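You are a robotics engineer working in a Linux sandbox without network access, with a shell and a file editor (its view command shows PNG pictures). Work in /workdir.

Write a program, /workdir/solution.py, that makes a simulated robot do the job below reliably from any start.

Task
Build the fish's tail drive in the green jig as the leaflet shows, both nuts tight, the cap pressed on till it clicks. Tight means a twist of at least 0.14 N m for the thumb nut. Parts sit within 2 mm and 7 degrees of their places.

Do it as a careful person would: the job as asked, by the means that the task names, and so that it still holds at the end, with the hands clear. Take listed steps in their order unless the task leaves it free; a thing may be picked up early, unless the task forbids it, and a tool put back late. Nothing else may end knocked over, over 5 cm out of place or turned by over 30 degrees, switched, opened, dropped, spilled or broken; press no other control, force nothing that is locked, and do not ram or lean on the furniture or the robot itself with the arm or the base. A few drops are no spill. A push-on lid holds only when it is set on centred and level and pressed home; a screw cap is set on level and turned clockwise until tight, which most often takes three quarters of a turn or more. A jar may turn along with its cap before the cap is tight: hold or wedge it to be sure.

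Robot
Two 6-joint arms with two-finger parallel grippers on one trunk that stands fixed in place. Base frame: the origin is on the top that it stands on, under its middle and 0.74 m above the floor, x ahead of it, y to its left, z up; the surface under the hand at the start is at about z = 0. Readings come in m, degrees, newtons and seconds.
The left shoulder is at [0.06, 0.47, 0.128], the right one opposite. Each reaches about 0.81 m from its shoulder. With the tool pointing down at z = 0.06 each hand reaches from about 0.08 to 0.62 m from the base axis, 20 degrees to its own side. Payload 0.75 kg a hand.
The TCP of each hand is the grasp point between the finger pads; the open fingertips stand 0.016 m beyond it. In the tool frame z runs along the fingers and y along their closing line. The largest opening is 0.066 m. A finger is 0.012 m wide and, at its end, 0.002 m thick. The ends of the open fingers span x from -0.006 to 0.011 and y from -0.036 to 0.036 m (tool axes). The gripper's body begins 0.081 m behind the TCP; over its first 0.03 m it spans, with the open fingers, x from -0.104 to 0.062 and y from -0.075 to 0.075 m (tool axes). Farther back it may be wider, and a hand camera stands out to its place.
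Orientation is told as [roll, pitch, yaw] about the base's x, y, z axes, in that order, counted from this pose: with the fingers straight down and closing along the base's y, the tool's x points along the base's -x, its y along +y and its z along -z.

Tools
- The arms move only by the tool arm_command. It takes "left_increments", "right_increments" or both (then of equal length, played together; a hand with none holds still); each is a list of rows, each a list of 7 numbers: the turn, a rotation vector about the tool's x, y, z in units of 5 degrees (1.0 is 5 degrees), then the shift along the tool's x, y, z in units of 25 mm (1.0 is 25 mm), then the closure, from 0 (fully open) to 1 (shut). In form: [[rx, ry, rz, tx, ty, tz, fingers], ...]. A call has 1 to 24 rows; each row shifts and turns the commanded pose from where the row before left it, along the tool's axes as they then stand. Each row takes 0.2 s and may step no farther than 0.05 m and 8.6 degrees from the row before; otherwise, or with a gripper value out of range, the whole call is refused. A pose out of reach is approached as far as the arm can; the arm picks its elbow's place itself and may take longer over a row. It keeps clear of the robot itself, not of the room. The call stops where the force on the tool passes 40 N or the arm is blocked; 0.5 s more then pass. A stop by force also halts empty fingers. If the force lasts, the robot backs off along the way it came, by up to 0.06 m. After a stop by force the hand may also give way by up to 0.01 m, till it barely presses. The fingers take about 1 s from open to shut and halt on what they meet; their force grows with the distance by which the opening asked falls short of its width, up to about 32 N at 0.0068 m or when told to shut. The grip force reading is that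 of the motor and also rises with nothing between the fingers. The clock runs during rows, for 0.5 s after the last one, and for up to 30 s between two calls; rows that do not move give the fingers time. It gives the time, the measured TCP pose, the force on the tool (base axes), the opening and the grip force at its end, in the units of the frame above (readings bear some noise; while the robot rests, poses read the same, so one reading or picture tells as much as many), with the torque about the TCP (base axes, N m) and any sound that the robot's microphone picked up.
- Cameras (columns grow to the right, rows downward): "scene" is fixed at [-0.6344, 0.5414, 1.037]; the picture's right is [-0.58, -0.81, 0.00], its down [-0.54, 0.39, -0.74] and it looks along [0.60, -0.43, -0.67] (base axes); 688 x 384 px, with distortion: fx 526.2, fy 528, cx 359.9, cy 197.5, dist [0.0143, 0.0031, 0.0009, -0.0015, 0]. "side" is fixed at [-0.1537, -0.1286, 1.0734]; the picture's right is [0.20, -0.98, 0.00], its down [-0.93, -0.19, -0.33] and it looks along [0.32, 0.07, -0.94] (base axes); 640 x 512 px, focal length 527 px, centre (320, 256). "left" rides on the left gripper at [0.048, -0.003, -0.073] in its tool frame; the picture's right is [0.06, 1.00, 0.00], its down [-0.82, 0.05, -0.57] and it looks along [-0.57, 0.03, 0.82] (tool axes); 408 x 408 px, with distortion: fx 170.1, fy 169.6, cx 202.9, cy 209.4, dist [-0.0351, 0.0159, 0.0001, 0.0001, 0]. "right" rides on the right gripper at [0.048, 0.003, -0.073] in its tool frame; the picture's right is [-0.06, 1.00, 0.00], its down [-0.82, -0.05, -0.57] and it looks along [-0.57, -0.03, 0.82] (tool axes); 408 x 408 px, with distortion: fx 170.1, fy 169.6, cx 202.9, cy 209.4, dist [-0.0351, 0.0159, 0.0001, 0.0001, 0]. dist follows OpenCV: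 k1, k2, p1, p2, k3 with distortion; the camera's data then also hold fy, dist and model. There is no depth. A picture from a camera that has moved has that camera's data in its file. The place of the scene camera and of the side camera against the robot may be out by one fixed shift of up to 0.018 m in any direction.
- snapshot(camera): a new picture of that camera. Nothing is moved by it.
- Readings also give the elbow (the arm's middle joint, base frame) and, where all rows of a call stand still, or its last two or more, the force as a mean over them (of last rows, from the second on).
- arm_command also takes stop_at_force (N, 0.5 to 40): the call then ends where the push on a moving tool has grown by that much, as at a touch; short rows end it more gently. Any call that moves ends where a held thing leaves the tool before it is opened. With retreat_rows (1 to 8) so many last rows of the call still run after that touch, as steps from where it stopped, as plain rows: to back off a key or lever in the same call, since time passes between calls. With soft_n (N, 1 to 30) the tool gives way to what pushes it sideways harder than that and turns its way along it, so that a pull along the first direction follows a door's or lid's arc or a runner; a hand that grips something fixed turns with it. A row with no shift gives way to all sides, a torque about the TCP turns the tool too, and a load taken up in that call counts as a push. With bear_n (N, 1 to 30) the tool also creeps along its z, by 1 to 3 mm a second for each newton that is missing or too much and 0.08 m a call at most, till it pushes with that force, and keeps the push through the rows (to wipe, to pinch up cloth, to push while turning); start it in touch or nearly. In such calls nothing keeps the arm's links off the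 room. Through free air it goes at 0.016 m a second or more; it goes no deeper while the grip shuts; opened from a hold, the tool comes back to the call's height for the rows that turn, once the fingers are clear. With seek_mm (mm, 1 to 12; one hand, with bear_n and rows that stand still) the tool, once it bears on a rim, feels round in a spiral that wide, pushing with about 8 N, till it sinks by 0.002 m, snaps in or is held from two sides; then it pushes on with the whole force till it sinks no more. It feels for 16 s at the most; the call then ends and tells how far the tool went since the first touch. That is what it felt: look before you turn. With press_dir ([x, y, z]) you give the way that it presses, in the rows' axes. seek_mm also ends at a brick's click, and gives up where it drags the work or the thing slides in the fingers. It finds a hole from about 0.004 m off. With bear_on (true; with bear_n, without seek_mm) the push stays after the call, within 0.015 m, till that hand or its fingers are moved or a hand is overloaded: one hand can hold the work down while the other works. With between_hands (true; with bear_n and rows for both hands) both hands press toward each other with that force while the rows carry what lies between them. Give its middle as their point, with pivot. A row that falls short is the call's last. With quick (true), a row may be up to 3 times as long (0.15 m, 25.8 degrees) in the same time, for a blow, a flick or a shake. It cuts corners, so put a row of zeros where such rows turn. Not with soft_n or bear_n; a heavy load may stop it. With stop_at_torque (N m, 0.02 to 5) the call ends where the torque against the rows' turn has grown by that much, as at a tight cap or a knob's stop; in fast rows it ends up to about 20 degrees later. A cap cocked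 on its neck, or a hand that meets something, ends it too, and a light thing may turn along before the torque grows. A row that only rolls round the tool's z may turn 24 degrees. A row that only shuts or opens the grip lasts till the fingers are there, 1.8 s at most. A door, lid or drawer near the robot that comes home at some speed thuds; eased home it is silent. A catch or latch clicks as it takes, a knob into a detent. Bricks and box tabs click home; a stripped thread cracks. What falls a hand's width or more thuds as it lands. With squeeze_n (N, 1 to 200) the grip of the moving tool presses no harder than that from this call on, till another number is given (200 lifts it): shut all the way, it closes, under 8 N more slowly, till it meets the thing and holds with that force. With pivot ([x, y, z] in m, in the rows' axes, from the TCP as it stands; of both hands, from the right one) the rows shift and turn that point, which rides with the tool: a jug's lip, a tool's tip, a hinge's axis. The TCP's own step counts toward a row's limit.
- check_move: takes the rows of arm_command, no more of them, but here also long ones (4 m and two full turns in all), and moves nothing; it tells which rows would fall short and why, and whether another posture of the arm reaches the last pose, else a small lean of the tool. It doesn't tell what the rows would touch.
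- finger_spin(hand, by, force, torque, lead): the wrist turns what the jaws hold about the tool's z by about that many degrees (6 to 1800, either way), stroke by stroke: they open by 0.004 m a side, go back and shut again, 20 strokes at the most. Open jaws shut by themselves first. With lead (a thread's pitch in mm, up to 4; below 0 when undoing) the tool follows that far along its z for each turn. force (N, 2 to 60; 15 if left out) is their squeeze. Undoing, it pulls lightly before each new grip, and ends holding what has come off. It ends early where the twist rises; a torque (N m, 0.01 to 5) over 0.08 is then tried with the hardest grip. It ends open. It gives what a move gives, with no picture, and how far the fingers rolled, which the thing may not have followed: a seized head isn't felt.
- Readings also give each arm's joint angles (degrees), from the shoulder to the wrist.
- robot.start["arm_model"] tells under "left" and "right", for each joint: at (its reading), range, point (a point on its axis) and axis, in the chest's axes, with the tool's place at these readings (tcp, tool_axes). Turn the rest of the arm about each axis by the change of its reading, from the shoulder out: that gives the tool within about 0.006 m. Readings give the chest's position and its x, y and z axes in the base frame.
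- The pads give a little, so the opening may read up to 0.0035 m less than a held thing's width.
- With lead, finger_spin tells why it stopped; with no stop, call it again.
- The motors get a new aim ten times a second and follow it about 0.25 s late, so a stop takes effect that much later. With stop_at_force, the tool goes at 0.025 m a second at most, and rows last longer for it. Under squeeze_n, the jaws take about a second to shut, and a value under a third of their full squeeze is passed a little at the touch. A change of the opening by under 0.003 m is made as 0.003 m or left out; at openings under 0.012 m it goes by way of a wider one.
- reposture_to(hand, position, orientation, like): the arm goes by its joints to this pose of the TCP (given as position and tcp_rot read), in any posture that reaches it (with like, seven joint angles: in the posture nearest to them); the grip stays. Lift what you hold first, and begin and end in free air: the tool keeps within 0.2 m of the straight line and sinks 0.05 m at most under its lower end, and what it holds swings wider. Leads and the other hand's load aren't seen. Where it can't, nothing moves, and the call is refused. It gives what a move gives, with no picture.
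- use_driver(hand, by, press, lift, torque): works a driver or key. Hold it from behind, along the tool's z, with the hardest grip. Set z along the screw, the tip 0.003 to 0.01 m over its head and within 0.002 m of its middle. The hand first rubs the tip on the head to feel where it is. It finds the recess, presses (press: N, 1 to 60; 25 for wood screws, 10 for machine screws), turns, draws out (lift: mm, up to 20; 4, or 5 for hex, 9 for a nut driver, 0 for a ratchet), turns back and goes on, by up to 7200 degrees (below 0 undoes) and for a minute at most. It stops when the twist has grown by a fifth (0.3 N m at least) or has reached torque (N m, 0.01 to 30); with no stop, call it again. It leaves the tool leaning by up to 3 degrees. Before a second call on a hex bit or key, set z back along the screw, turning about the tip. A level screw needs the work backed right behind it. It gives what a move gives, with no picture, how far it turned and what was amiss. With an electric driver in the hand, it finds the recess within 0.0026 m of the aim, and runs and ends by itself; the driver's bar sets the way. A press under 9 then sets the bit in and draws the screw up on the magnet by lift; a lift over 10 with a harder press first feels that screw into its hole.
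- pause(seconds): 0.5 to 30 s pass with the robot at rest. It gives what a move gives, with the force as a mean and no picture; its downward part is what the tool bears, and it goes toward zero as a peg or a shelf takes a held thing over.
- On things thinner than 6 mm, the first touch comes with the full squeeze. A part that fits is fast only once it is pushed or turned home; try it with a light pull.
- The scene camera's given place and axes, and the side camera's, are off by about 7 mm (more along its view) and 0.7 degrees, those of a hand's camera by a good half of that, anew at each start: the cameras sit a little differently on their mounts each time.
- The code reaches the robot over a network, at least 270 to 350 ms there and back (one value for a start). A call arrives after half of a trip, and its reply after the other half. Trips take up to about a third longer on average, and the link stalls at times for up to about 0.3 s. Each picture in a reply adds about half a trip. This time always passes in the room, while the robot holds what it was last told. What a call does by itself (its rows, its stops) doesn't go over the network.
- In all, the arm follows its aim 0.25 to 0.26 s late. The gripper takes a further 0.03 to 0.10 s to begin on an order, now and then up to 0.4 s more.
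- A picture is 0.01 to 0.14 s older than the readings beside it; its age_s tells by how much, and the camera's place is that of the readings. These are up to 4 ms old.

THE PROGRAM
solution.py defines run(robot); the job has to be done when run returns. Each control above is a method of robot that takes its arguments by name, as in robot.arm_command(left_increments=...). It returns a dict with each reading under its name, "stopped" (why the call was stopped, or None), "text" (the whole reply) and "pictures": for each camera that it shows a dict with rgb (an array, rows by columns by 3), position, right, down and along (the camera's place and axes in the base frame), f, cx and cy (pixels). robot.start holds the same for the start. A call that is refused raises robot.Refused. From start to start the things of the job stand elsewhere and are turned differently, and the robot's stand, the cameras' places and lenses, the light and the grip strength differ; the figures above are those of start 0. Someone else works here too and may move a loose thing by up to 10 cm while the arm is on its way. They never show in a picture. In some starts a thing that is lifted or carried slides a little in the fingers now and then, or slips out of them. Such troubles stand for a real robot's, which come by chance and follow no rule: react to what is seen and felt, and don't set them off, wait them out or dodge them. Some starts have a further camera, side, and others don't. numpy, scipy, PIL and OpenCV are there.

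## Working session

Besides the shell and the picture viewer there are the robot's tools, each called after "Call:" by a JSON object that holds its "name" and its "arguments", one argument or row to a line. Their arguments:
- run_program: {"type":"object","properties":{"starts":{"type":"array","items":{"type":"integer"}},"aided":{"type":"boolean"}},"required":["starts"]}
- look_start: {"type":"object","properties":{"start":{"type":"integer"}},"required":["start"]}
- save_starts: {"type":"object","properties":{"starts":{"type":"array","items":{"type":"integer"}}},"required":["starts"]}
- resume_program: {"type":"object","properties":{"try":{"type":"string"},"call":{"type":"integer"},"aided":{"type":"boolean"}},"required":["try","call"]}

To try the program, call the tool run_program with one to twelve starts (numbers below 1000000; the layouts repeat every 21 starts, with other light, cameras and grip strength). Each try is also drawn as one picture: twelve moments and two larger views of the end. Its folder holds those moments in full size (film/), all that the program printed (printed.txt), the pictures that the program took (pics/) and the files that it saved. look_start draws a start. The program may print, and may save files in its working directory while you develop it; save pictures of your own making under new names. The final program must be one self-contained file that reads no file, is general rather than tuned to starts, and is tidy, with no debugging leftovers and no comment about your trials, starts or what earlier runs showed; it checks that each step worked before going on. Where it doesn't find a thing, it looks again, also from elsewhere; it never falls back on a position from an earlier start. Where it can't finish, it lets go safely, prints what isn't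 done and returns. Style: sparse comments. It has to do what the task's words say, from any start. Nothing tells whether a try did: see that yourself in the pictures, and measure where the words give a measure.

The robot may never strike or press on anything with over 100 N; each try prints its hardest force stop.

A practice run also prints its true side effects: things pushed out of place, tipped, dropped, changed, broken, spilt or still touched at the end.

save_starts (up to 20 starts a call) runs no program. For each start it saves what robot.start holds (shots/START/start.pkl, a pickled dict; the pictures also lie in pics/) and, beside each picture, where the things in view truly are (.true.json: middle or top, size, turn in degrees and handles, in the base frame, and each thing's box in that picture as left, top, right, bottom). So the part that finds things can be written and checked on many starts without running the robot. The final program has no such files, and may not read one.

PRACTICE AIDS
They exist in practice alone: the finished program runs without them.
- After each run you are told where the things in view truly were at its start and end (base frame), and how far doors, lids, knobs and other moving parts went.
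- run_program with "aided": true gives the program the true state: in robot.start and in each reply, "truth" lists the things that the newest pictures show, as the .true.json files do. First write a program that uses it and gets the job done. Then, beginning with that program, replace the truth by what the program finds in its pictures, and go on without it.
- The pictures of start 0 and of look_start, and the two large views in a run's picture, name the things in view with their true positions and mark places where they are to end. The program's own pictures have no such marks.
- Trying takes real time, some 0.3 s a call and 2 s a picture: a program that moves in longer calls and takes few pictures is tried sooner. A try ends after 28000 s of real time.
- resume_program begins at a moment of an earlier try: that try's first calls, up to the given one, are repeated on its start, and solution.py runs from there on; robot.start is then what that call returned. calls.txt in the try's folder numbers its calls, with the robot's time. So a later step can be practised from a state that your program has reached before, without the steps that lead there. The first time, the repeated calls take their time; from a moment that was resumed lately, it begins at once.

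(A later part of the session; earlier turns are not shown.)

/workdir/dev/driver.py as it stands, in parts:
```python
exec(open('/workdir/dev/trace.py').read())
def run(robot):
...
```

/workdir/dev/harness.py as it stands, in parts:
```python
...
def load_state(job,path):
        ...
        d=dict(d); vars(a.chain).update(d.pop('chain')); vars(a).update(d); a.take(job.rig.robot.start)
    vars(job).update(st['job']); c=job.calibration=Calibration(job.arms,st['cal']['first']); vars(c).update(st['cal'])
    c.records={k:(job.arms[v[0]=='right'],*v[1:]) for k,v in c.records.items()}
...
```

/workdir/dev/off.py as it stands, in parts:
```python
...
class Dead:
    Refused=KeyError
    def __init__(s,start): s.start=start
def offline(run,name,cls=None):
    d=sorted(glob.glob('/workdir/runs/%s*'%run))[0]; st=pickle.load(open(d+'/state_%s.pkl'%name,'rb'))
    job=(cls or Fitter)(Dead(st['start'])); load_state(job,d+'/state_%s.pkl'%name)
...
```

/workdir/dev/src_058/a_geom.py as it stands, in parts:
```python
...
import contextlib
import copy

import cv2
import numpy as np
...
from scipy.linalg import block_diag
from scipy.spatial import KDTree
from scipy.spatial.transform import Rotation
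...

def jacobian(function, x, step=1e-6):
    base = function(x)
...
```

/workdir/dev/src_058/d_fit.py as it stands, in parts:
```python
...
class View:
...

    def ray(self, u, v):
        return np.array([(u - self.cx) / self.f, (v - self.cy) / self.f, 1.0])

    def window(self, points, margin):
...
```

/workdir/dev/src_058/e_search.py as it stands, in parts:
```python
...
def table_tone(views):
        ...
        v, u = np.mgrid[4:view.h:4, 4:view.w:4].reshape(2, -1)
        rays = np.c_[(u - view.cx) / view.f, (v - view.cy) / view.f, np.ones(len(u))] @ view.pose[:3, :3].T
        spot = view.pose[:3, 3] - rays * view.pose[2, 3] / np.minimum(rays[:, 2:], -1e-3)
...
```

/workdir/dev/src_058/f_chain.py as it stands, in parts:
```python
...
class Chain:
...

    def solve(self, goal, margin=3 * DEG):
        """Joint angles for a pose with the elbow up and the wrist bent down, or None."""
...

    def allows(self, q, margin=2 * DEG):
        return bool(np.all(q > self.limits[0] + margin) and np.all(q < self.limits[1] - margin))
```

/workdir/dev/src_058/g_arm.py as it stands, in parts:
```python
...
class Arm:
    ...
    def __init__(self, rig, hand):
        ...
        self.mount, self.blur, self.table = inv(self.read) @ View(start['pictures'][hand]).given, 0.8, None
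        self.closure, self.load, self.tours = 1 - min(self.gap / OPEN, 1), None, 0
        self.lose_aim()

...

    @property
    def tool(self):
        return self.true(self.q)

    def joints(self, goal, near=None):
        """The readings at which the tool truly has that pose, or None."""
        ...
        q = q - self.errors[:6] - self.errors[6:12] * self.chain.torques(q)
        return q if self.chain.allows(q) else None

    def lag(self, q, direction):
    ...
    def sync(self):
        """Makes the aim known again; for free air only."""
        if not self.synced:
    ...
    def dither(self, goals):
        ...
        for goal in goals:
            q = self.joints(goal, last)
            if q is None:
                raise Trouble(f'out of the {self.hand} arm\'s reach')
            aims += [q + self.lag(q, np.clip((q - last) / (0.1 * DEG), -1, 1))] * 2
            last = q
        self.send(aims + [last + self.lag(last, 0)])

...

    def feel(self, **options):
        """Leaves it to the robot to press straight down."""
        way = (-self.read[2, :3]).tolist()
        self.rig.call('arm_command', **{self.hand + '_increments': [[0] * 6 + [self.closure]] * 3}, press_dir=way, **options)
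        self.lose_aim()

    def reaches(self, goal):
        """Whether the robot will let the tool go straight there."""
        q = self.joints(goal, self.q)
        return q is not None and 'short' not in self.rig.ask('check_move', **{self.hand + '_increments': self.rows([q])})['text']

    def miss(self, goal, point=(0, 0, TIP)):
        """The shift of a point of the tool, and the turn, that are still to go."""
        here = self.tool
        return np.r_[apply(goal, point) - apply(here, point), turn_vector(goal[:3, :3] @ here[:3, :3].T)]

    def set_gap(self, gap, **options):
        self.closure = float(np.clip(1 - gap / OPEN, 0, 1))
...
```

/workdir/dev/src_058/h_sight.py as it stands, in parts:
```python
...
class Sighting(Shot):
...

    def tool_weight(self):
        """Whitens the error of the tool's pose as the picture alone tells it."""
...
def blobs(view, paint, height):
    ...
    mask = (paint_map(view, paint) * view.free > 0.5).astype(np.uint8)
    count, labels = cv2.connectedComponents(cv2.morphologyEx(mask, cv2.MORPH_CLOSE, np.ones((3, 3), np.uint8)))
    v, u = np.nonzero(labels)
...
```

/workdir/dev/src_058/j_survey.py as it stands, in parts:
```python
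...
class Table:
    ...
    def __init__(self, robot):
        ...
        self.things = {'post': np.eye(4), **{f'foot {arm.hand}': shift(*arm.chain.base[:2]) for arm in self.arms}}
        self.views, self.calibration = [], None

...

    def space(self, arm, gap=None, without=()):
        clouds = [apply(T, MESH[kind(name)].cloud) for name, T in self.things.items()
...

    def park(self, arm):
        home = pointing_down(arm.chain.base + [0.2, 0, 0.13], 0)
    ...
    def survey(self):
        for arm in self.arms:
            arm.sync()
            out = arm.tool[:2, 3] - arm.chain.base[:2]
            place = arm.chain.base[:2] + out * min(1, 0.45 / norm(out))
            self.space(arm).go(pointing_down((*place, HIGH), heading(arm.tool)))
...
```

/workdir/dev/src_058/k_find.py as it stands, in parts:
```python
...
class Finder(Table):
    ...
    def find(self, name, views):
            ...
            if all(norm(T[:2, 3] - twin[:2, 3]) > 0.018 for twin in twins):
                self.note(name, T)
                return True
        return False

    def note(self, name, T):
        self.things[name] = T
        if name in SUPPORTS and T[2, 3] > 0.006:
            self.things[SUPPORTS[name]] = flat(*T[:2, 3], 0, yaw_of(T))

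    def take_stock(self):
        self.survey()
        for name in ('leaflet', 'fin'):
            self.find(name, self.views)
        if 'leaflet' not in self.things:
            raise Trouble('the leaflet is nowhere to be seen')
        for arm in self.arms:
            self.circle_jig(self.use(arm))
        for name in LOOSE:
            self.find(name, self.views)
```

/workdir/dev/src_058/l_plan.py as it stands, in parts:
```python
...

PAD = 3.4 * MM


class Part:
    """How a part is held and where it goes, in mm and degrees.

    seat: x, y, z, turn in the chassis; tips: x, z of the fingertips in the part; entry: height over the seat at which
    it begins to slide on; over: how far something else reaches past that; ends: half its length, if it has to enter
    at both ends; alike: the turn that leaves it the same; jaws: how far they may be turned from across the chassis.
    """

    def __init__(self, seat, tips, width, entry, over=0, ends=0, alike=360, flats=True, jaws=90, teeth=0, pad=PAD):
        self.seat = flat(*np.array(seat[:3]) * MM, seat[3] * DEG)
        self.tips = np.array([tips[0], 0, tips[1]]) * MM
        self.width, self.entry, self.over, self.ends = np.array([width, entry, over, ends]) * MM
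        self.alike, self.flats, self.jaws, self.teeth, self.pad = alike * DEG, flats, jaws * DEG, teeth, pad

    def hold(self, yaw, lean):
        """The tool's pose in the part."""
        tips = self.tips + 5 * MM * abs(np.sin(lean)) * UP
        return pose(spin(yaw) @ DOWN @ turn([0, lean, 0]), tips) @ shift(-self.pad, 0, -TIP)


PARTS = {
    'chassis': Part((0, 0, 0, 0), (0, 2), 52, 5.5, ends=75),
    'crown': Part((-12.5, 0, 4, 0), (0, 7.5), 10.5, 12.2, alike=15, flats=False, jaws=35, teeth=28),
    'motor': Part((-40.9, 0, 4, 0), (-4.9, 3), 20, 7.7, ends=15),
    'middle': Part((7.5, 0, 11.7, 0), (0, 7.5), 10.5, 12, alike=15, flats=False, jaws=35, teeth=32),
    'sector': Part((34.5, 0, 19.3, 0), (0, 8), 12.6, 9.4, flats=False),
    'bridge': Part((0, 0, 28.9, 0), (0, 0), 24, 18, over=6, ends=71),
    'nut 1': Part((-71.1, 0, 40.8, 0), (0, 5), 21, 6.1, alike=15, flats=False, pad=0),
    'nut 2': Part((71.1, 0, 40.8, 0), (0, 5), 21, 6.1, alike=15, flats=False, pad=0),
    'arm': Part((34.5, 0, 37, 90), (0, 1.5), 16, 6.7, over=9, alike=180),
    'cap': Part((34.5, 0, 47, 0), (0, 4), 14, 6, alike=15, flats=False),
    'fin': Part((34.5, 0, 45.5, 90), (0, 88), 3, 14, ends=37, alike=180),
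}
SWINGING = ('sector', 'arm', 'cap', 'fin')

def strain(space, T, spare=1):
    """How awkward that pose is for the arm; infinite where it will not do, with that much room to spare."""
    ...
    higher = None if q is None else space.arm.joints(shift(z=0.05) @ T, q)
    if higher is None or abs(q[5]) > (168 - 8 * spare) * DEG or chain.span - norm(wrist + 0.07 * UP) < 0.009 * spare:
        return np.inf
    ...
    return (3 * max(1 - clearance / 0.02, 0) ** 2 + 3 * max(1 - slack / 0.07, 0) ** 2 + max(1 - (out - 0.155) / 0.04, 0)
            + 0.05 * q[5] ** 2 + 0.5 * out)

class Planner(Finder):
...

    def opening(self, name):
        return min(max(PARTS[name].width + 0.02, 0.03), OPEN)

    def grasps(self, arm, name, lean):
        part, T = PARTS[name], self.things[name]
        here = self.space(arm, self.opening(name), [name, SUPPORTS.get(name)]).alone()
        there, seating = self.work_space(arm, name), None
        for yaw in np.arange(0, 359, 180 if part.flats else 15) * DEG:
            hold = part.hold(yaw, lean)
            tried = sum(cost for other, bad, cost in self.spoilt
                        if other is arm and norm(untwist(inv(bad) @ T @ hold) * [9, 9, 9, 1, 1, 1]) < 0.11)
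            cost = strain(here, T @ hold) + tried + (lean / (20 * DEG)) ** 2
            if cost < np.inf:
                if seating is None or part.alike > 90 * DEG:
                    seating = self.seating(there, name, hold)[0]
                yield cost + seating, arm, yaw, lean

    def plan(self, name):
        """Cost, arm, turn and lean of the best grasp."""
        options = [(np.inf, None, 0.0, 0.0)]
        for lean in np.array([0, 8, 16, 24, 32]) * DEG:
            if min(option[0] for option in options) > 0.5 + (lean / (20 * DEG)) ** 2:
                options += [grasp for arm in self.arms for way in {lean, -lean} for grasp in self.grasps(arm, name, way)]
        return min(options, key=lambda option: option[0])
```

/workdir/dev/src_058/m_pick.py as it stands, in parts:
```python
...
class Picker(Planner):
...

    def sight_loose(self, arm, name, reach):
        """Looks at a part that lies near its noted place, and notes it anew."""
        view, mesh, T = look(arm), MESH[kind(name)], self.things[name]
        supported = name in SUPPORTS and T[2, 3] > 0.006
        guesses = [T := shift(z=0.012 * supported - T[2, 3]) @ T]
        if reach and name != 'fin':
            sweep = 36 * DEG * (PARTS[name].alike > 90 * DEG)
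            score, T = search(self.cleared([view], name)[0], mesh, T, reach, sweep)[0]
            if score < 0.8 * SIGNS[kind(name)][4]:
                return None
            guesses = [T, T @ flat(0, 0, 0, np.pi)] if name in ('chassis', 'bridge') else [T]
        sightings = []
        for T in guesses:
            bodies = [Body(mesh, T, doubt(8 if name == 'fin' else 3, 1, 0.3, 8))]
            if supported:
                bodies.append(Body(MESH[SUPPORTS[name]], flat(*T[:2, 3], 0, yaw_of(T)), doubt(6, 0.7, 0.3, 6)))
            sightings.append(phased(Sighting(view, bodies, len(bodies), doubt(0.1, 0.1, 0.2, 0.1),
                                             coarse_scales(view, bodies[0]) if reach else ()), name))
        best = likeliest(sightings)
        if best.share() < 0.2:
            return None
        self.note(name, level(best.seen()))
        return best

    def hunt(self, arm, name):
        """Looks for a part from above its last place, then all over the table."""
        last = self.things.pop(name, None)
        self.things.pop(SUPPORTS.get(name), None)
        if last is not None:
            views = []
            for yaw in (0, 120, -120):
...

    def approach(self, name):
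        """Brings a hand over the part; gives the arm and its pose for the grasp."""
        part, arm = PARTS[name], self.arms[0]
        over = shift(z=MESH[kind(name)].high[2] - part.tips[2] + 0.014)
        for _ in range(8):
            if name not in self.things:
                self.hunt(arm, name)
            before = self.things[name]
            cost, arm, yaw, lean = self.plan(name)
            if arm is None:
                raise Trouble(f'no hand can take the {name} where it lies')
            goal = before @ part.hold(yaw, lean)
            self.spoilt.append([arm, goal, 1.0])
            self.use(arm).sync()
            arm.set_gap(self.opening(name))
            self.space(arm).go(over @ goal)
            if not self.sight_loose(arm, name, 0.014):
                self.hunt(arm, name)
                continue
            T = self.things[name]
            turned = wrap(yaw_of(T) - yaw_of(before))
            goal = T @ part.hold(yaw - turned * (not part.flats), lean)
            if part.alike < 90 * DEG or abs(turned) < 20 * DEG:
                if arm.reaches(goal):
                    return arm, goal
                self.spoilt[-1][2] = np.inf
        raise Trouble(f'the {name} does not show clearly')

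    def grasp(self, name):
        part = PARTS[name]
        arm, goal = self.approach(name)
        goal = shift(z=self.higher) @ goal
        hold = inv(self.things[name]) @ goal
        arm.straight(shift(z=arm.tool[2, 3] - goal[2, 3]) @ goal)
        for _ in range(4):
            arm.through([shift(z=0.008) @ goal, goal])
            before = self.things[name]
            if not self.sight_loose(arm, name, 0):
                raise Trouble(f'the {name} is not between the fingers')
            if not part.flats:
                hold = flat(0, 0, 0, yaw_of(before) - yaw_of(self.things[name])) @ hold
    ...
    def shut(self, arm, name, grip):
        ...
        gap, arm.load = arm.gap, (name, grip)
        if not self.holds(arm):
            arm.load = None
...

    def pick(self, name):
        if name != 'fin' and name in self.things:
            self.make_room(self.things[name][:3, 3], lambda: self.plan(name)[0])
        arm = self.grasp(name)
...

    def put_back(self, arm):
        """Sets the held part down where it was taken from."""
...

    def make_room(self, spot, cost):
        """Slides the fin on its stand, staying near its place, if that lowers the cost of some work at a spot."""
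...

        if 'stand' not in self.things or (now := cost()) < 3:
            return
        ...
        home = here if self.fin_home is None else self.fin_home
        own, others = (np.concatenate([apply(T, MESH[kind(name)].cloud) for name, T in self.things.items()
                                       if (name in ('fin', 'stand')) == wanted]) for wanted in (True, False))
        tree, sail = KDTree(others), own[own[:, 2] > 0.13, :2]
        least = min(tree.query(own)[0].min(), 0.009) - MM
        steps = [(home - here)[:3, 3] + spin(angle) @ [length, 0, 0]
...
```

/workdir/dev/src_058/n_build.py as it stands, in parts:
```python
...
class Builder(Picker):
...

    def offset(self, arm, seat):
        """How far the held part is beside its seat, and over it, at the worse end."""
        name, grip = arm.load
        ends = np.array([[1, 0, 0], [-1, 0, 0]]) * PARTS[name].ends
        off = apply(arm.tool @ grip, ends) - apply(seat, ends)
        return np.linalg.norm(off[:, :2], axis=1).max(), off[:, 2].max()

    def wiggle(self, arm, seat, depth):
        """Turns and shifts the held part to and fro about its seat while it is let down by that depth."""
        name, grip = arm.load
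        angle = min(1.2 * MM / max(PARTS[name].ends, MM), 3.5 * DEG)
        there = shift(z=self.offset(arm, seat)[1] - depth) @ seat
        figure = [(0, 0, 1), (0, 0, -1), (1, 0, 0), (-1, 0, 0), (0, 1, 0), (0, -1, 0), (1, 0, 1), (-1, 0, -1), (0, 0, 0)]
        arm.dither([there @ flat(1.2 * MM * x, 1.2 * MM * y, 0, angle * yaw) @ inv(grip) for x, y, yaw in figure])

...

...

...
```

```bash
cd /workdir; cat > /tmp/e1.py <<'EOF'
exec(open('/workdir/dev/ed.py').read())
sub('a_geom.py','import copy\n','import copy\nfrom collections import namedtuple\n')
sub('a_geom.py','import KDTree','import Delaunay, KDTree')
sub('d_fit.py','''    def ray(self, u, v):
        return np.array([(u - self.cx) / self.f, (v - self.cy) / self.f, 1.0])
''','''    def rays(self, u, v):
        """Directions through pixels, in the base frame."""
        return np.c_[(u - self.cx) / self.f, (v - self.cy) / self.f, np.ones(len(u))] @ self.pose[:3, :3].T
''')
sub('e_search.py',"rays = np.c_[(u - view.cx) / view.f, (v - view.cy) / view.f, np.ones(len(u))] @ view.pose[:3, :3].T","rays = view.rays(u, v)")
sub('h_sight.py',"rays = np.c_[(u - view.cx) / view.f, (v - view.cy) / view.f, np.ones(len(u))] @ view.pose[:3, :3].T","rays = view.rays(u, v)")
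sub('h_sight.py',"count, labels = cv2.connectedComponents(cv2.morphologyEx(mask, cv2.MORPH_CLOSE, np.ones((3, 3), np.uint8)))","labels = cv2.connectedComponents(cv2.morphologyEx(mask, cv2.MORPH_CLOSE, np.ones((3, 3), np.uint8)))[1]")
between('f_chain.py','    def solve(self, goal','    def allows','''    def solve(self, goal):
        """Joint angles for a pose with the elbow up and the wrist bent down, or None."""
        wrist = self.wrist(goal)
        if norm(wrist) > self.span - 0.008:
            return None
        q = np.array([np.arctan2(wrist[1], wrist[0]) * self.axes[0, 2], 0.2, 1.4, 0, 1.54, 0])
        x_axis = self.tool(q)[:3, :3].T @ goal[:3, 0]
        q[5] = np.arctan2(x_axis[1], x_axis[0]) * self.clockwise
        q = self.refine(goal, q)
        return q if q is not None and q[4] > 15 * DEG else None

''')
sub('g_arm.py','''        return q if self.chain.allows(q) else None
''','''        if near is None:
            q[5] = wrap(q[5])
        return q if self.chain.allows(q) else None
''')
sub('g_arm.py','''        self.closure, self.load, self.tours = 1 - min(self.gap / OPEN, 1), None, 0
''','''        self.closure, self.load, self.width, self.tours = 1 - min(self.gap / OPEN, 1), None, 0.0, 0
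''')
sub('g_arm.py','''            q = self.joints(goal, last)
            if q is None:
                raise Trouble(f'out of the {self.hand} arm\\'s reach')
            aims += [q + self.lag(q, np.clip((q - last) / (0.1 * DEG), -1, 1))] * 2
            last = q
''','''            q = self.joints(goal, last)
            if q is not None:
                aims += [q + self.lag(q, np.clip((q - last) / (0.1 * DEG), -1, 1))] * 2
                last = q
''')
between('g_arm.py','    def feel(self','    def miss(','''    def feel(self, **options):
        """Leaves it to the robot to press straight down."""
        rows, way = [[0] * 6 + [self.closure]] * 3, (-self.read[2, :3]).tolist()
        self.rig.call('arm_command', **{self.hand + '_increments': rows}, press_dir=way, **options)
        self.lose_aim()
        self.sync()

    def reaches(self, goal):
        """Whether the robot will let the tool have that pose."""
        q = self.joints(goal)
        if q is None:
            return False
        rows = self.rows(np.linspace(self.aim_q, q, 5)[1:])
        return 'row 4:' not in self.rig.ask('check_move', **{self.hand + '_increments': rows})['text']

''')
sub('g_arm.py','"""Makes the aim known again; for free air only."""','"""Makes the aim known again by setting it to where the arm rests."""')

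# planning
between('l_plan.py','PAD = 3.4','PARTS = {','''PAD = 3.4 * MM
# What it costs to set a part down on the way and take it anew.
DETOUR = 12.0
Grasp = namedtuple('Grasp', 'cost arm hold width')


class Part:
    """How a part is held and where it goes, in mm and degrees.

    seat: x, y, z, turn in the chassis; tips: x, z of the fingertips in the part; entry: height over the seat at which
    it begins to slide on; over: how far something else reaches past that; ends: half its length, if it has to enter
    at both ends; alike: the turn that leaves it the same; jaws: how far they may be turned from across the chassis;
    length: its size, if it can be lifted by its ends.
    """

    def __init__(self, seat, tips, width, entry, over=0, ends=0, alike=360, flats=True, jaws=90, teeth=0, pad=PAD,
                 length=0):
        self.seat = flat(*np.array(seat[:3]) * MM, seat[3] * DEG)
        self.tips = np.array([tips[0], 0, tips[1]]) * MM
        self.width, self.entry, self.over, self.ends, self.length = np.array([width, entry, over, ends, length]) * MM
        self.alike, self.flats, self.jaws, self.teeth, self.pad = alike * DEG, flats, jaws * DEG, teeth, pad

    def hold(self, yaw, lean):
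        """The tool's pose in the part."""
        tips = self.tips + 5 * MM * abs(np.sin(lean)) * UP
        return pose(spin(yaw) @ DOWN @ turn([0, lean, 0]), tips) @ shift(-self.pad, 0, -TIP)

    def holds(self, lean):
        """All such poses, each with the part's width between the jaws."""
        found = [(self.hold(yaw, lean), self.width) for yaw in np.arange(0, 359, 180 if self.flats else 15) * DEG]
        if self.length:
            found += [(shift(-self.tips[0]) @ self.hold(yaw, lean), self.length) for yaw in (np.pi / 2, -np.pi / 2)]
        return found


''')
sub('l_plan.py',"20, 7.7, ends=15),","20, 7.7, ends=15, length=38.3),")
sub('l_plan.py',"abs(q[5]) > (168 - 8 * spare) * DEG or","abs(q[5]) > (172 - 2 * spare) * DEG or")
sub('l_plan.py',"+ 0.05 * q[5] ** 2 + 0.5 * out)","+ 0.05 * q[5] ** 2 + max(abs(q[5]) / DEG - 155, 0) ** 2 / 100 + 0.5 * out)")
between('l_plan.py','    def opening(self',None,'''    def grasps(self, arm, name, lean):
        part, T, spaces = PARTS[name], self.things[name], {}
        there, seating = self.work_space(arm, name), None
        for hold, width in part.holds(lean):
            if width not in spaces:
                spaces[width] = self.space(arm, opening(width), [name, self.support(name)]).alone()
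            tried = sum(cost for other, bad, cost in self.spoilt
                        if other is arm and norm(untwist(inv(bad) @ T @ hold) * [9, 9, 9, 1, 1, 1]) < 0.11)
            cost = strain(spaces[width], T @ hold) + tried + (lean / (20 * DEG)) ** 2
            if cost < np.inf:
                if seating is None or part.alike > 90 * DEG:
                    seating = self.seating(there, name, hold)[0] if width == part.width else np.inf
                yield Grasp(cost + min(seating, DETOUR), arm, hold, width)

    def allowed(self, arm, goal):
        """Close to its own foot, only the robot can tell whether an arm may go there."""
        if norm(goal[:2, 3] - arm.chain.base[:2]) > 0.25 or arm.reaches(goal):
            return True
        self.spoilt.append([arm, goal, np.inf])
        return False

    def plan(self, name):
        """The best grasp for a loose part."""
        best = Grasp(np.inf, None, None, 0.0)
        for lean in np.array([0, 8, 16, 24, 32]) * DEG:
            if best.cost > 0.5 + (lean / (20 * DEG)) ** 2:
                options = [grasp for arm in self.arms for way in {lean, -lean} for grasp in self.grasps(arm, name, way)]
                best = next((grasp for grasp in sorted(options, key=cost_of)
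                             if grasp.cost < best.cost and self.allowed(grasp.arm, self.things[name] @ grasp.hold)), best)
        return best

    def free_places(self, name):
        """Poses on the table at which a part lies clear of all else."""
        others = KDTree(np.concatenate(self.clouds([name]))[:, :2])
        for x, y, yaw in np.random.default_rng(0).uniform((0, -0.5, 0), (0.5, 0.5, 2 * np.pi), (4000, 3)):
            outline = apply(flat(x, y, 0, yaw), MESH[kind(name)].cloud)
            if self.area.find_simplex(outline[outline[:, 2] < 0.01, :2]).min() >= 0 \\
                    and others.query(outline[:, :2], distance_upper_bound=0.025)[0].min() == np.inf:
                yield flat(x, y, 0, yaw)

    def berth(self, arm):
        """Where to set the held part down so that it can be taken well: where it came from, or some free place."""
        name, grip = arm.load
        space = self.space(arm, arm.gap + 0.012, [SUPPORTS.get(name)]).alone()

        def effort(T):
            return strain(space, T @ inv(grip), 0.5)

        back = min((self.origin @ flat(0, 0, 0, yaw) for yaw in np.arange(0, 359 * DEG, PARTS[name].alike)), key=effort)
        options = []
        for T in itertools.chain([back] * (name != 'fin'), self.free_places(name)):
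            if (cost := effort(T)) < np.inf and self.allowed(arm, T @ inv(grip)):
                self.things[name] = T
                options.append((cost + self.plan(name).cost, T))
                if min(options, key=cost_of)[0] < 2 + 0.1 * len(options) + 5 * (T is back):
                    break
        return min(options, key=cost_of, default=(0, back))[1]
''')
sub('l_plan.py','''def strain(space''','''def opening(width):
    return min(max(width + 0.02, 0.03), OPEN)


def strain(space''')
sub('a_geom.py','import copy\n','import copy\nimport itertools\n')
sub('a_geom.py','''def jacobian(''','''def cost_of(option):
    return option[0]


def jacobian(''')
between('j_survey.py','    def space(self','    def park','''    def clouds(self, without):
        return [apply(T, MESH[kind(name)].cloud) for name, T in self.things.items() if name not in without]

    def space(self, arm, gap=None, without=()):
        name, grip = arm.load or (None, None)
        load = name and (MESH[kind(name)], grip)
        return Space(arm, self.clouds([name, *without]), arm.gap if gap is None else gap, load)

''')
sub('j_survey.py','self.views, self.calibration = [], None','self.views, self.calibration, self.area = [], None, None')
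sub('k_find.py','''                self.note(name, T)
                return True
        return False

    def note(self, name, T):
        self.things[name] = T
        if name in SUPPORTS and T[2, 3] > 0.006:
            self.things[SUPPORTS[name]] = flat(*T[:2, 3], 0, yaw_of(T))
''','''                self.things[name] = T
                if SUPPORTS.get(name) not in self.things:
                    self.note(name, T)
                return True
        return False

    def support(self, name):
        """What a loose part stands on, unless that is the table."""
        return SUPPORTS.get(name) if name in self.things and self.things[name][2, 3] > 0.006 else None

    def note(self, name, T):
        self.things[name] = T
        if self.support(name):
            self.things[SUPPORTS[name]] = flat(*T[:2, 3], 0, yaw_of(T))
''')
sub('k_find.py','''        for name in LOOSE:
            self.find(name, self.views)
''','''        self.things.pop('stand', None)
        for name in LOOSE:
            self.find(name, self.views)
        # Only between the things that stand on it is the table known to be.
        self.area = Delaunay([T[:2, 3] for T in self.things.values()])
''')

# picking
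between('m_pick.py','    def sight_loose','    def hunt','''    def sight_loose(self, arm, name, reach):
        """Looks at a part that lies near its noted place, and notes it anew."""
        view, mesh, sightings = look(arm), MESH[kind(name)], []
        for T in self.guesses(view, name, reach):
            bodies = [Body(mesh, T, doubt(8 if name == 'fin' else 3, 1, 0.3, 8))]
            if T[2, 3] > 0.006:
                bodies.append(Body(MESH[SUPPORTS[name]], flat(*T[:2, 3], 0, yaw_of(T)), doubt(6, 0.7, 0.3, 6)))
            sightings.append(phased(Sighting(view, bodies, len(bodies), doubt(0.1, 0.1, 0.2, 0.1),
                                             coarse_scales(view, bodies[0]) if reach else ()), name))
        best = sightings and likeliest(sightings)
        if not best or best.share() < 0.2:
            return None
        self.note(name, level(best.seen()))
        return best

    def guesses(self, view, name, reach):
        """Poses from which to fit a loose part: on its support or on the table, and either way round."""
        noted = self.things[name]
        for z in (0.012, 0) if reach and name in SUPPORTS else [0.012 * bool(self.support(name))]:
            T = shift(z=z - noted[2, 3]) @ noted
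            if reach and name != 'fin':
                sweep = 36 * DEG * (PARTS[name].alike > 90 * DEG)
                score, T = search(self.cleared([view], name)[0], MESH[kind(name)], T, reach, sweep)[0]
                if score < 0.8 * SIGNS[kind(name)][4]:
                    continue
                if name in ('chassis', 'bridge'):
                    yield T @ flat(0, 0, 0, np.pi)
            yield T

''')
sub('m_pick.py',"        self.things.pop(SUPPORTS.get(name), None)\n","")
between('m_pick.py','    def approach(','    def pick(','''    def approach(self, name):
        """Brings a hand over the part; gives the grasp."""
        part, arm = PARTS[name], self.arms[0]
        over = shift(z=MESH[kind(name)].high[2] - part.tips[2] + 0.014)
        for _ in range(8):
            if name not in self.things:
                self.hunt(arm, name)
            before, grasp = self.things[name], self.plan(name)
            arm = grasp.arm
            if arm is None:
                raise Trouble(f'no hand can take the {name} where it lies')
            self.spoilt.append([arm, before @ grasp.hold, 1.0])
            self.use(arm).sync()
            arm.set_gap(opening(grasp.width))
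            self.space(arm).go(over @ before @ grasp.hold)
            if not self.sight_loose(arm, name, 0.014):
                self.hunt(arm, name)
                continue
            turned = wrap(yaw_of(self.things[name]) - yaw_of(before))
            if part.alike < 90 * DEG or abs(turned) < 20 * DEG:
                hold = flat(0, 0, 0, -turned * (not part.flats)) @ grasp.hold
                if arm.reaches(self.things[name] @ hold):
                    return grasp._replace(hold=hold)
                self.spoilt[-1][2] = np.inf
        raise Trouble(f'the {name} does not show clearly')

    def grasp(self, name):
        part = PARTS[name]
        _, arm, hold, width = self.approach(name)
        hold = shift(z=self.higher + 1.2 * MM * (part.tips[2] < MM and not self.support(name))) @ hold
        goal = self.things[name] @ hold
        arm.straight(shift(z=arm.tool[2, 3] - goal[2, 3]) @ goal)
        for _ in range(4):
            arm.through([shift(z=0.008) @ goal, goal])
            before = self.things[name]
            if not self.sight_loose(arm, name, 0):
                raise Trouble(f'the {name} is not between the fingers')
            if not part.flats:
                hold = flat(0, 0, 0, yaw_of(before) - yaw_of(self.things[name])) @ hold
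            goal = self.things[name] @ hold
            miss = arm.miss(goal)
            if norm(miss[:3]) < 1.6 * MM and abs(miss[5]) < 2 * DEG:
                break
        grip = inv(hold)
        grip[[0, 2], 3] = (inv(arm.tool) @ self.things[name])[[0, 2], 3]
        self.origin = self.things[name]
        gap = self.shut(arm, name, grip, width)
        if not arm.load:
            self.higher = np.clip(self.higher + 1.5 * MM * np.sign(gap - width), -1.5 * MM, 3 * MM)
            raise Trouble(f'the fingers did not close on the {name}')
        self.higher = 0.0
        return arm

    def shut(self, arm, name, grip, width):
        """Closes the fingers on a part, and opens them again unless they hold it; gives the gap that they reached."""
        before = arm.gap
        arm.set_gap(0)
        arm.send([arm.aim_q] * 3)
        gap, arm.load, arm.width = arm.gap, (name, grip), width
        if not arm.holds:
            arm.load = None
            arm.set_gap(before)
        return gap

''')
sub('g_arm.py','''    def set_gap(''','''    @property
    def holds(self):
        return max(self.width - 4.5 * MM, 1.2 * MM) < self.gap < self.width + 1.5 * MM

    def set_gap(''')
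sub('m_pick.py','if not self.holds(arm):','if not arm.holds:')
sub('m_pick.py','lambda: self.plan(name)[0])','lambda: self.plan(name).cost)')
between('m_pick.py','    def put_back','    def make_room','''    def put_down(self, arm):
        (name, grip), place = arm.load, self.berth(arm)
        self.space(arm).go(shift(z=0.025) @ place @ inv(grip))
        self.keep_hold(arm)
        arm.straight(shift(z=-1.5 * MM) @ place @ inv(grip), 0.02, False)
        self.release(arm)
        self.things[name] = place

''')
sub('m_pick.py',"if 'stand' not in self.things or (now","if not self.support('fin') or (now")
sub('m_pick.py','''        own, others = (np.concatenate([apply(T, MESH[kind(name)].cloud) for name, T in self.things.items()
                                       if (name in ('fin', 'stand')) == wanted]) for wanted in (True, False))
        tree, sail = KDTree(others), own[own[:, 2] > 0.13, :2]
''','''        own = np.concatenate(self.clouds(set(self.things) - {'fin', 'stand'}))
        tree, sail = KDTree(np.concatenate(self.clouds(['fin', 'stand']))), own[own[:, 2] > 0.13, :2]
''')

# placing
between('n_build.py','    def offset(','    def vantage(','''    def offset(self, arm, seat):
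        """How far the held part is beside its seat, and over it, at the worse end."""
        name, grip = arm.load
        ends = np.array([[1, 0, 0], [-1, 0, 0]]) * PARTS[name].ends
        off = apply(arm.tool @ grip, ends) - apply(seat, ends)
        return np.linalg.norm(off[:, :2], axis=1).max(), off[:, 2].max()

    def wiggle(self, arm, seat, depth):
        """Turns and shifts the held part to and fro about its seat while it is let down by that depth."""
        name, grip = arm.load
        angle = min(1.2 * MM / max(PARTS[name].ends, MM), 3.5 * DEG)
        there = shift(z=self.offset(arm, seat)[1] - depth) @ seat
        figure = [(0, 0, 1), (0, 0, -1), (1, 0, 0), (-1, 0, 0), (0, 1, 0), (0, -1, 0),
                  (1, 0, 1), (-1, 0, -1), (0, 0, 0)]
        arm.dither([there @ flat(1.2 * MM * x, 1.2 * MM * y, 0, angle * yaw) @ inv(grip) for x, y, yaw in figure])

    def offer(self, arm, yaw, nudge, seek):
        """Lets the part down into the mouth of its seat; gives the seat if it has entered."""
        part = PARTS[arm.load[0]]
        seat = self.aim(arm, yaw)
        nudge = shift(*spin(heading(arm.tool)) @ nudge)
        goal = nudge @ seat @ inv(arm.load[1])
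        for tries_left in (2, 1, 0):
            arm.straight(shift(z=part.entry + 3 * MM) @ goal, 0.03)
            if self.offset(arm, nudge @ seat)[0] < 0.7 * MM or not tries_left:
                break
            arm.straight(shift(z=part.entry + 7 * MM) @ goal)
        arm.straight(shift(z=part.entry - 3.5 * MM) @ goal, 0.02, False)
        for remedy in ['wiggle'] * part.flats + ['seek'] * seek + [None]:
            if part.ends:
                seat = self.aim(arm, yaw)
            if self.offset(arm, seat)[1] < part.entry - 1.8 * MM:
                return seat
            if remedy == 'wiggle':
                back = (nudge @ seat - arm.tool @ arm.load[1])[:2, 3]
                self.wiggle(arm, shift(*back.clip(-2 * MM, 2 * MM)) @ nudge @ seat, 3.5 * MM)
            elif remedy == 'seek':
                arm.feel(bear_n=3, seek_mm=3)
        return None

    def lower(self, arm, seat, yaw):
        """Takes a part that has entered its seat on down; tells whether it may be let go."""
        part = PARTS[arm.load[0]]
        goal = shift(z=-MM) @ seat @ inv(arm.load[1])
        goal[:2, 3] += ((arm.tool @ arm.load[1])[:2, 3] - seat[:2, 3]) / 2
        arm.straight(goal, 0.03, False)
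        drop = min(part.entry - 2.5 * MM, 5 * MM)
        for allowed in (1.5 * MM, drop, drop):
            seat = self.aim(arm, yaw)
            height = self.offset(arm, seat)[1]
            if height < allowed:
                return True
            self.wiggle(arm, seat, min(height + 2 * MM, 6 * MM))
        # A gear that is pulled back up its pin may take the chassis along.
        return self.offset(arm, self.aim(arm, yaw))[1] < (part.entry - 2 * MM if part.teeth else drop)

    def insert(self, arm):
        name, grip = arm.load
        part = PARTS[name]
        options = (self.seating(self.work_space(arm, name), name, inv(grip), spare) for spare in (1, 0))
        yaw = next((yaw for cost, yaw in options if cost < np.inf), None)
        if yaw is None or arm.width != part.width:
            return False
        over = shift(z=part.entry + part.over + 9 * MM) @ self.seat(name) @ flat(0, 0, 0, yaw)
        self.space(arm).go(over @ inv(grip))
        for attempt, (x, y) in enumerate(NUDGES):
            # Feeling round on top of a tall pin can tip the chassis, so there it comes last.
            seek = bool(part.seat[2, 3] + part.entry < 0.03 or attempt > 3 and not part.ends)
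            seat = self.offer(arm, yaw, np.array([x, y, 0]) * MM, seek)
            if seat is not None and self.lower(arm, seat, yaw):
                return True
            arm.straight(shift(z=max(over[2, 3] - (arm.tool @ arm.load[1])[2, 3], 4 * MM)) @ arm.tool, 0.03, False)
            arm.sync()
        return False

''')
sub('n_build.py','self.shut(arm, name, inv(hold))','self.shut(arm, name, inv(hold), PARTS[name].width)')
sub('n_build.py',"self.put_back(arm)\n                raise Trouble(f'the {name} does not go into its seat')","self.put_down(arm)\n                raise Trouble(f'the {name} has to be taken anew')")
sub('n_build.py','not self.holds(arm)','not arm.holds')
sub('o_fasten.py','self.put_back(arm)','self.put_down(arm)')
sub('o_fasten.py',"min(self.plan('nut 1')[0], 20) + min(self.plan('nut 2')[0], 20)","sum(min(self.plan(name).cost, 20) for name in ('nut 1', 'nut 2'))")
sub('o_fasten.py','''            arm.send([arm.aim_q] * 2)
            if not part.width - 4.5 * MM < arm.gap < part.width + 1.5 * MM:''','''            arm.send([arm.aim_q] * 2)
            if not arm.holds:''')
sub('o_fasten.py','''        arm.sync()
        arm.set_gap(0.031)
        tool =''','''        arm.sync()
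        arm.set_gap(0.031)
        arm.width, tool = part.width,''')
EOF
python /tmp/e1.py; grep -n "key=lambda option: option\[0\]\|key=lambda t: t\[0\]\|key=lambda seed" src/*.py
python - <<'EOF'
import re
s=open('/workdir/dev/trace.py').read()
s=s.replace("""'yaw %.0f lean %.0f'%(r[2]/DEG,r[3]/DEG)))""","""r[1] and 'yaw %.0f lean %.0f width %.0f'%(heading(r[2])/DEG,(np.pi-tilt_of(r[2]))/DEG,r[3]*1e3)))""")
s=s.replace("hook(Picker,'put_back',None,lambda job,*a:P('  PUT BACK'))","hook(Picker,'put_down',None,lambda job,*a:P('  PUT BACK'))\nhook(Planner,'berth',lambda job,r,b,arm:P('  BERTH',pz(r),'cpu %.0f'%(time.process_time()-b)),lambda job,arm:time.process_time())")
s=s.replace("hook(Picker,'shut',lambda job,r,b,arm,name,grip:arm.load or P('  SHUT FAILED'))","hook(Picker,'shut',lambda job,r,b,arm,name,grip,width:arm.load or P('  SHUT FAILED gap %.1f'%(r*1e3)))")
s=s.replace("hook(Picker,'holds',lambda job,r,b,arm:r or P('  gap %.1f'%(arm.gap*1e3)))\n","")
s=s.replace("hook(Arm,'feel',lambda arm,r,b,**k:P('   SEEK',(arm.rig.reply['stopped'] or '')[:90]))","hook(Arm,'feel',lambda arm,r,b,**k:P('   SEEK went',r1((arm.tool-b)[:3,3]*1e3),'F',arm.force),lambda arm,**k:arm.tool)\nhook(Arm,'sync',lambda arm,r,b:sys._getframe(2).f_code.co_name=='feel' and P('   sync moved',r1((arm.tool-b[0])[:3,3]*1e3),'F before',b[1]),lambda arm:(arm.tool,arm.force))")
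open('/workdir/dev/trace.py','w').write(s)
s=open('/workdir/dev/off.py').read()
s=s.replace("    def __init__(s,start): s.start=start\n","    def __init__(s,start): s.start=start\n    def check_move(s,**k): return {'text':''}\n")
open('/workdir/dev/off.py','w').write(s)
s=open('/workdir/dev/harness.py').read()
s=s.replace("    vars(job).update(st['job']); ","    vars(job).update(st['job']); job.area=job.area or Delaunay([T[:2,3] for T in job.things.values()]); ")
open('/workdir/dev/harness.py','w').write(s)
s=open('/workdir/dev/why.py').read().replace("job.opening(name)","opening(part.width)")
open('/workdir/dev/why.py','w').write(s)
EOF
sed -i 's/key=lambda option: option\[0\]/key=cost_of/' src/*.py; python dev/lint.py
```

```text
src/e_search.py:125:                               key=lambda t: t[0])
src/k_find.py:47:        best = max(best, (score, flat(*GRID[v, u], 0, yaw)), key=lambda t: t[0])
src/k_find.py:90:    for _, spot, view in sorted(seeds, key=lambda seed: seed[0]):
src/n_build.py:132:        goal = min(options, key=lambda option: option[0])[1]
src/o_fasten.py:104:        _, arm, goal = min(options, key=lambda option: option[0])
unused step in jacobian
unused x in lathe
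unused y in lathe
unused n in lathe
unused terms in finish
unused side in finger_mesh
unused outline in along
unused section in fin_mesh
unused x in fin_mesh
unused y in upright
unused x in poses
unused placed in frame
unused T in equations
unused mask in genexpr
unused masses in torques
unused speed in paced
unused at in paced
unused mount in finger_poses
unused gap in finger_poses
unused eyes in poses
unused size in coarse_scales
unused weight in route
unused T in above
unused without in clouds
unused y in rows
unused views in find_fin
unused mesh in confirm
unused sweep in confirm
unused name in cleared
unused bodies in cleared
unused lean in holds
unused pivot in slid
unused loose in slid
unused without in works
unused grip in wiggle
unused angle in wiggle
unused there in wiggle
unknown attrs {'cost', 'astype'}
never used ['force']
long lines [734, 1208, 1271, 1838, 2065] lines 2545
```

```bash
cd /workdir; cat > /tmp/e2.py <<'EOF'
exec(open('/workdir/dev/ed.py').read())
sub('h_sight.py','''    def tool_weight(''','''    def coloured(self):
        """How much of the first body shows the paints that it should have."""
        if not self.last:
            return 0.0
        (x0, y0, w, h), fine, paints = self.last.window, self.last.fine, self.meshes[0].paints
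        index, found = self.last.index[fine // 2::fine, fine // 2::fine], [[0.0]]
        for paint in set(paints.tolist()) & set(PAINTS):
            inside = np.isin(index, np.flatnonzero(paints == paint) + 1)
            found.append(paint_map(self.view, paint)[y0:y0 + h, x0:x0 + w][inside])
        return np.concatenate(found).mean()

    def tool_weight(''')
EOF
python /tmp/e2.py
cat > dev/t_col.py <<'EOF'
exec(open('/workdir/dev/off.py').read())
import re,os
order=['stock','chassis','crown','motor','middle','sector','bridge','nut1','tight1','nut2','tight2','arm','cap','pressed','fin']
res={}
for d in sorted(glob.glob('/workdir/runs/059*')):
    RUN=os.path.basename(d)
    if not os.path.exists(d+'/trace.txt'): continue
    L=open(d+'/trace.txt').read().split('\n'); prev='stock'; last=None
    for l in L:
        m=re.search(r' seated (.*?) pic (\d+)',l)
        if m: last=(m.group(1),int(m.group(2)))
        m=re.search(r'STATE (\w+)',l)
        if m and last and m.group(1) in order and not m.group(1).startswith(('tight','pressed')):
            job=offline(RUN,m.group(1)); name,n=last; v=logged_view(job,RUN,n)
            if name=='chassis': job.built={}
            s,off=job.sight_seated(v,name); res.setdefault(name,[]).append('%.2f/%.2f'%(s.share(),s.coloured())); last=None
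    _logs.clear()
for k,v in res.items(): print(k.ljust(8),*v)
EOF
export OMP_NUM_THREADS=1 OPENBLAS_NUM_THREADS=1; time python dev/t_col.py; ls runs | grep 059
```

```text
chassis  0.73/0.89 0.82/0.89 0.80/0.88 0.73/0.89 0.76/0.90 0.74/0.89 0.80/0.90 0.76/0.90 0.80/0.89
crown    0.85/0.94 0.89/0.85 0.86/0.86 0.82/0.89 0.81/0.83 0.82/0.88 0.84/0.91 0.85/0.79 0.87/0.92
motor    0.74/0.94 0.61/0.92 0.60/0.88 0.46/0.88 0.62/0.95 0.70/0.95 0.56/0.86 0.72/0.96
middle   0.80/0.81 0.74/0.53 0.67/0.96 0.48/0.37 0.77/0.96 0.79/0.96 0.74/0.96 0.67/0.96
sector   0.73/0.98 0.74/0.98 0.75/0.98 0.70/0.99 0.68/0.98 0.74/0.98 0.74/0.95 0.75/0.99
bridge   0.82/0.91 0.73/0.91 0.80/0.83 0.79/0.82 0.83/0.81 0.79/0.93
nut 1    0.83/0.91 0.85/0.93 0.78/0.86 0.79/0.91 0.83/0.89 0.81/0.91
nut 2    0.85/0.91 0.94/0.91 0.79/0.89 0.78/0.91 0.83/0.92 0.79/0.91
arm      0.91/0.97 0.91/0.96 0.87/0.96 0.91/0.97 0.90/0.98 0.88/0.96
cap      0.82/0.78 0.79/0.78 0.86/0.79 0.89/0.82 0.88/0.79 0.81/0.81
fin      0.73/0.94 0.64/0.88 0.85/0.98 0.85/0.99 0.77/0.97
059_start216
059_start217
059_start218
059_start220
059_start223
059_start224
059_start228
059_start229
059_start230
real	1m38.813s
user	1m35.877s
sys	0m3.002s
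```

```bash
cd /workdir; grep -h "seated middle" runs/059_start21[67]/trace.txt runs/059_start218/trace.txt runs/059_start220/trace.txt runs/059_start223/trace.txt| cut -c1-60; cat > dev/t_col2.py <<'EOF'
exec(open('/workdir/dev/off.py').read())
import re
rows=[]
for RUN in ('059_start217','059_start218','059_start223'):
    n=int(re.findall(r'seated middle pic (\d+)',open('/workdir/runs/%s/trace.txt'%RUN).read())[-1])
    job=offline(RUN,'middle'); v=logged_view(job,RUN,n); s,off=job.sight_seated(v,'middle')
    u,w=v.project(s.poses(s.x)[0][:3,3]).astype(int)
    a=crop(v.rgb.clip(0,255),u-50,w-50,100,100,3,0.6,n); b=crop(np.dstack([paint_map(v,'blue')*255]*3),u-50,w-50,100,100,3,1,'%.2f'%s.coloured())
    fine=s.last.fine; idx=s.last.index[fine//2::fine,fine//2::fine]; x0,y0,ww,hh=s.last.window
    t=(tones(smooth(v.rgb,.6))-v.table)[y0:y0+hh,x0:x0+ww][(idx>0)&(idx<=len(s.meshes[0].faces))]
    print(RUN,np.percentile(t,[10,50,90],axis=0).T.tolist(),v.table)
    rows.append(np.vstack([a,b]))
cv2.imwrite('v/a.jpg',np.hstack(rows))
EOF
export OMP_NUM_THREADS=1 OPENBLAS_NUM_THREADS=1; python dev/t_col2.py
```

```text
[329]  seated middle pic 88 shares [0.8  0.7  0.83] tool [-0
[171]  seated middle pic 47 shares [0.74 0.77 0.8 ] tool [-0
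[218]  seated middle pic 60 shares [0.67 0.8  0.79] tool [-0
[192]  seated middle pic 51 shares [0.28 0.79 0.6 ] tool [ 0
[196]  seated middle pic 52 shares [0.48 0.69 0.82] tool [ 0
059_start217 [[-0.5308757305145264, -0.4116830825805664, -0.19304924011230465], [-0.08718309402465821, -0.07954931259155273, -0.06920785903930664], [-1.0780885219573975, -0.5266461372375488, -0.3020997047424316]] [-0.04  0.01  4.96]
059_start218 [[-0.45593566894531246, -0.24918389320373535, -0.1278538227081299], [-0.08699707984924317, -0.07572340965270996, -0.06395745277404785], [-1.2812013626098633, -0.6178898811340332, -0.2795419692993164]] [-0.05  0.03  5.13]
059_start223 [[-0.7194218635559082, 0.08685910701751709, 0.1693607807159424], [-0.07330665588378907, -0.03678178787231445, -0.017066407203674312], [-1.6300129652023314, -0.7312474250793457, -0.48567471504211424]] [-0.19  0.02  5.02]
```

View /workdir/v/a.jpg

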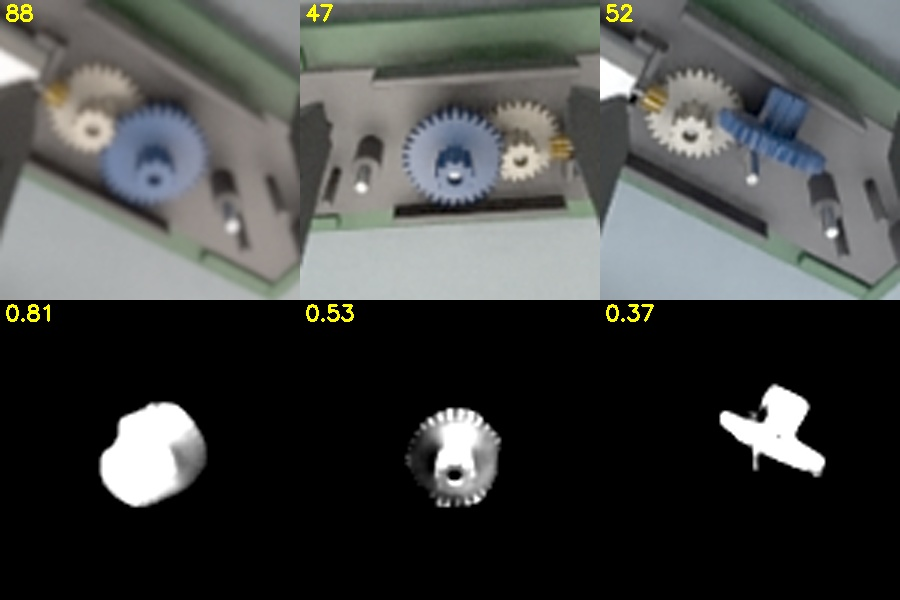

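```bash
cd /workdir; cat > /tmp/e3.py <<'EOF'
exec(open('/workdir/dev/ed.py').read())
sub('h_sight.py',"[y0:y0 + h, x0:x0 + w][inside])","[y0:y0 + h, x0:x0 + w][inside] > 0)")
sub('n_build.py',"""            if sighting.share() > 0.3 and norm(off[:2, 3]) < 2 * MM and tilt_of(off) < 6 * DEG:
""","""            shown = sighting.share() > max(0.3, 1.1 - sighting.coloured())
            if shown and norm(off[:2, 3]) < 2 * MM and tilt_of(off) < 6 * DEG:
""")
sub('n_build.py',"if name in self.things and norm((self.things[name] - self.seat(name))[:2, 3]) < 0.01:","if norm((self.things.setdefault(name, self.seat(name)) - self.seat(name))[:2, 3]) < 0.01:")
EOF
python /tmp/e3.py; sed -i "s/'off',r1(untwist(off)\*U),truth_of/'col %.2f'%s.coloured(),'off',r1(untwist(off)*U),truth_of/" dev/trace.py; python dev/lint.py | tail -3; cat solution.py
```

```text
unknown attrs {'cost', 'astype'}
never used ['force']
long lines [734, 1219, 1282, 1849, 2076] lines 2557
exec(open('/workdir/dev/trace.py').read())
def run(robot):
    job=Fitter(Spy(robot))
    guarded(job,job.build)
```

Call:
{"name": "run_program", "arguments": {
  "starts": [237,239],
  "aided": true
}}

```text
start 237: the program ran to its end; ended at 1758 s after 846 calls; force stops 0; side effects: none; picture: runs/062_start237/film.png
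truly, at the start (base frame, m): drive chassis middle [0.279, 0.104, 0.024], turned -50.0 degrees; drive motor middle [0.197, 0.405, 0.008], turned -97.0 degrees; crown gear middle [0.27, 0.239, 0.008], turned 151.0 degrees; middle gear middle [0.1, 0.183, 0.008], turned -54.0 degrees; sector gear middle [0.275, -0.021, 0.017], turned 50.0 degrees; gear bridge middle [0.093, -0.124, 0.015], turned -69.0 degrees; fin arm middle [0.101, -0.297, 0.011], turned 6.0 degrees; tail fin middle [0.21, -0.261, 0.095], turned 7.0 degrees; thumb nut middle [0.018, -0.16, 0.008], turned -25.0 degrees; thumb nut middle [0.058, -0.284, 0.008], turned -6.0 degrees; shaft cap middle [0.267, -0.136, 0.007], turned -153.0 degrees; leaflet middle [0.494, 0.012, 0.133], turned -98.0 degrees; fin stand middle [0.21, -0.261, 0.012], turned -83.0 degrees; bridge rest middle [0.094, -0.126, 0.006], turned -69.0 degrees
truly, at the end (base frame, m): drive chassis middle [0.165, 0.05, 0.034], turned -90.0 degrees; drive motor middle [0.166, 0.091, 0.022], turned -90.0 degrees; crown gear middle [0.165, 0.063, 0.022], turned 120.0 degrees; middle gear middle [0.165, 0.043, 0.03], turned -64.0 degrees; sector gear middle [0.165, 0.018, 0.046], turned -89.0 degrees; gear bridge middle [0.165, 0.05, 0.042], turned -90.0 degrees; fin arm middle [0.165, 0.016, 0.058], turned -89.0 degrees; tail fin middle [0.166, 0.016, 0.137], turned -89.0 degrees; thumb nut middle [0.165, -0.021, 0.053], turned -64.0 degrees; thumb nut middle [0.166, 0.121, 0.053], turned 64.0 degrees; shaft cap middle [0.165, 0.016, 0.062], turned -145.0 degrees; fin stand middle [0.209, -0.262, 0.012], turned -83.0 degrees
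the motor has to be taken anew; trying again
finished

start 239: the program ran to its end; ended at 1662 s after 772 calls; force stops 0; side effects: none; picture: runs/062_start239/film.png
truly, at the start (base frame, m): drive chassis middle [0.214, -0.387, 0.024], turned -107.0 degrees; drive motor middle [0.295, -0.153, 0.008], turned -59.0 degrees; crown gear middle [0.064, -0.237, 0.008], turned 69.0 degrees; middle gear middle [0.252, -0.217, 0.008], turned 158.0 degrees; sector gear middle [0.119, -0.336, 0.017], turned 146.0 degrees; gear bridge middle [0.263, 0.184, 0.015], turned 60.0 degrees; fin arm middle [0.03, -0.135, 0.011], turned 54.0 degrees; tail fin middle [-0.03, 0.267, 0.095], turned 167.0 degrees; thumb nut middle [0.074, 0.086, 0.008], turned -179.0 degrees; thumb nut middle [-0.046, 0.14, 0.008], turned 26.0 degrees; shaft cap middle [0.023, 0.122, 0.007], turned -164.0 degrees; bridge rest middle [0.264, 0.186, 0.006], turned 60.0 degrees
truly, at the end (base frame, m): drive chassis middle [0.135, -0.05, 0.034], turned 90.0 degrees; drive motor middle [0.134, -0.091, 0.022], turned 90.0 degrees; crown gear middle [0.135, -0.062, 0.022], turned 58.0 degrees; middle gear middle [0.135, -0.042, 0.03], turned -176.0 degrees; sector gear middle [0.135, -0.017, 0.046], turned 92.0 degrees; gear bridge middle [0.136, -0.05, 0.042], turned 90.0 degrees; fin arm middle [0.136, -0.016, 0.058], turned -89.0 degrees; tail fin middle [0.136, -0.016, 0.137], turned -89.0 degrees; thumb nut middle [0.135, 0.021, 0.053], turned -164.0 degrees; thumb nut middle [0.135, -0.121, 0.053], turned 127.0 degrees; shaft cap middle [0.135, -0.015, 0.062], turned 174.0 degrees; bridge rest middle [0.264, 0.186, 0.006], turned 60.0 degrees; fin stand middle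 [-0.029, 0.266, 0.012], turned 77.0 degrees
the left arm stopped: left hand out of reach, approached as far as the arm can; trying again
finished
```

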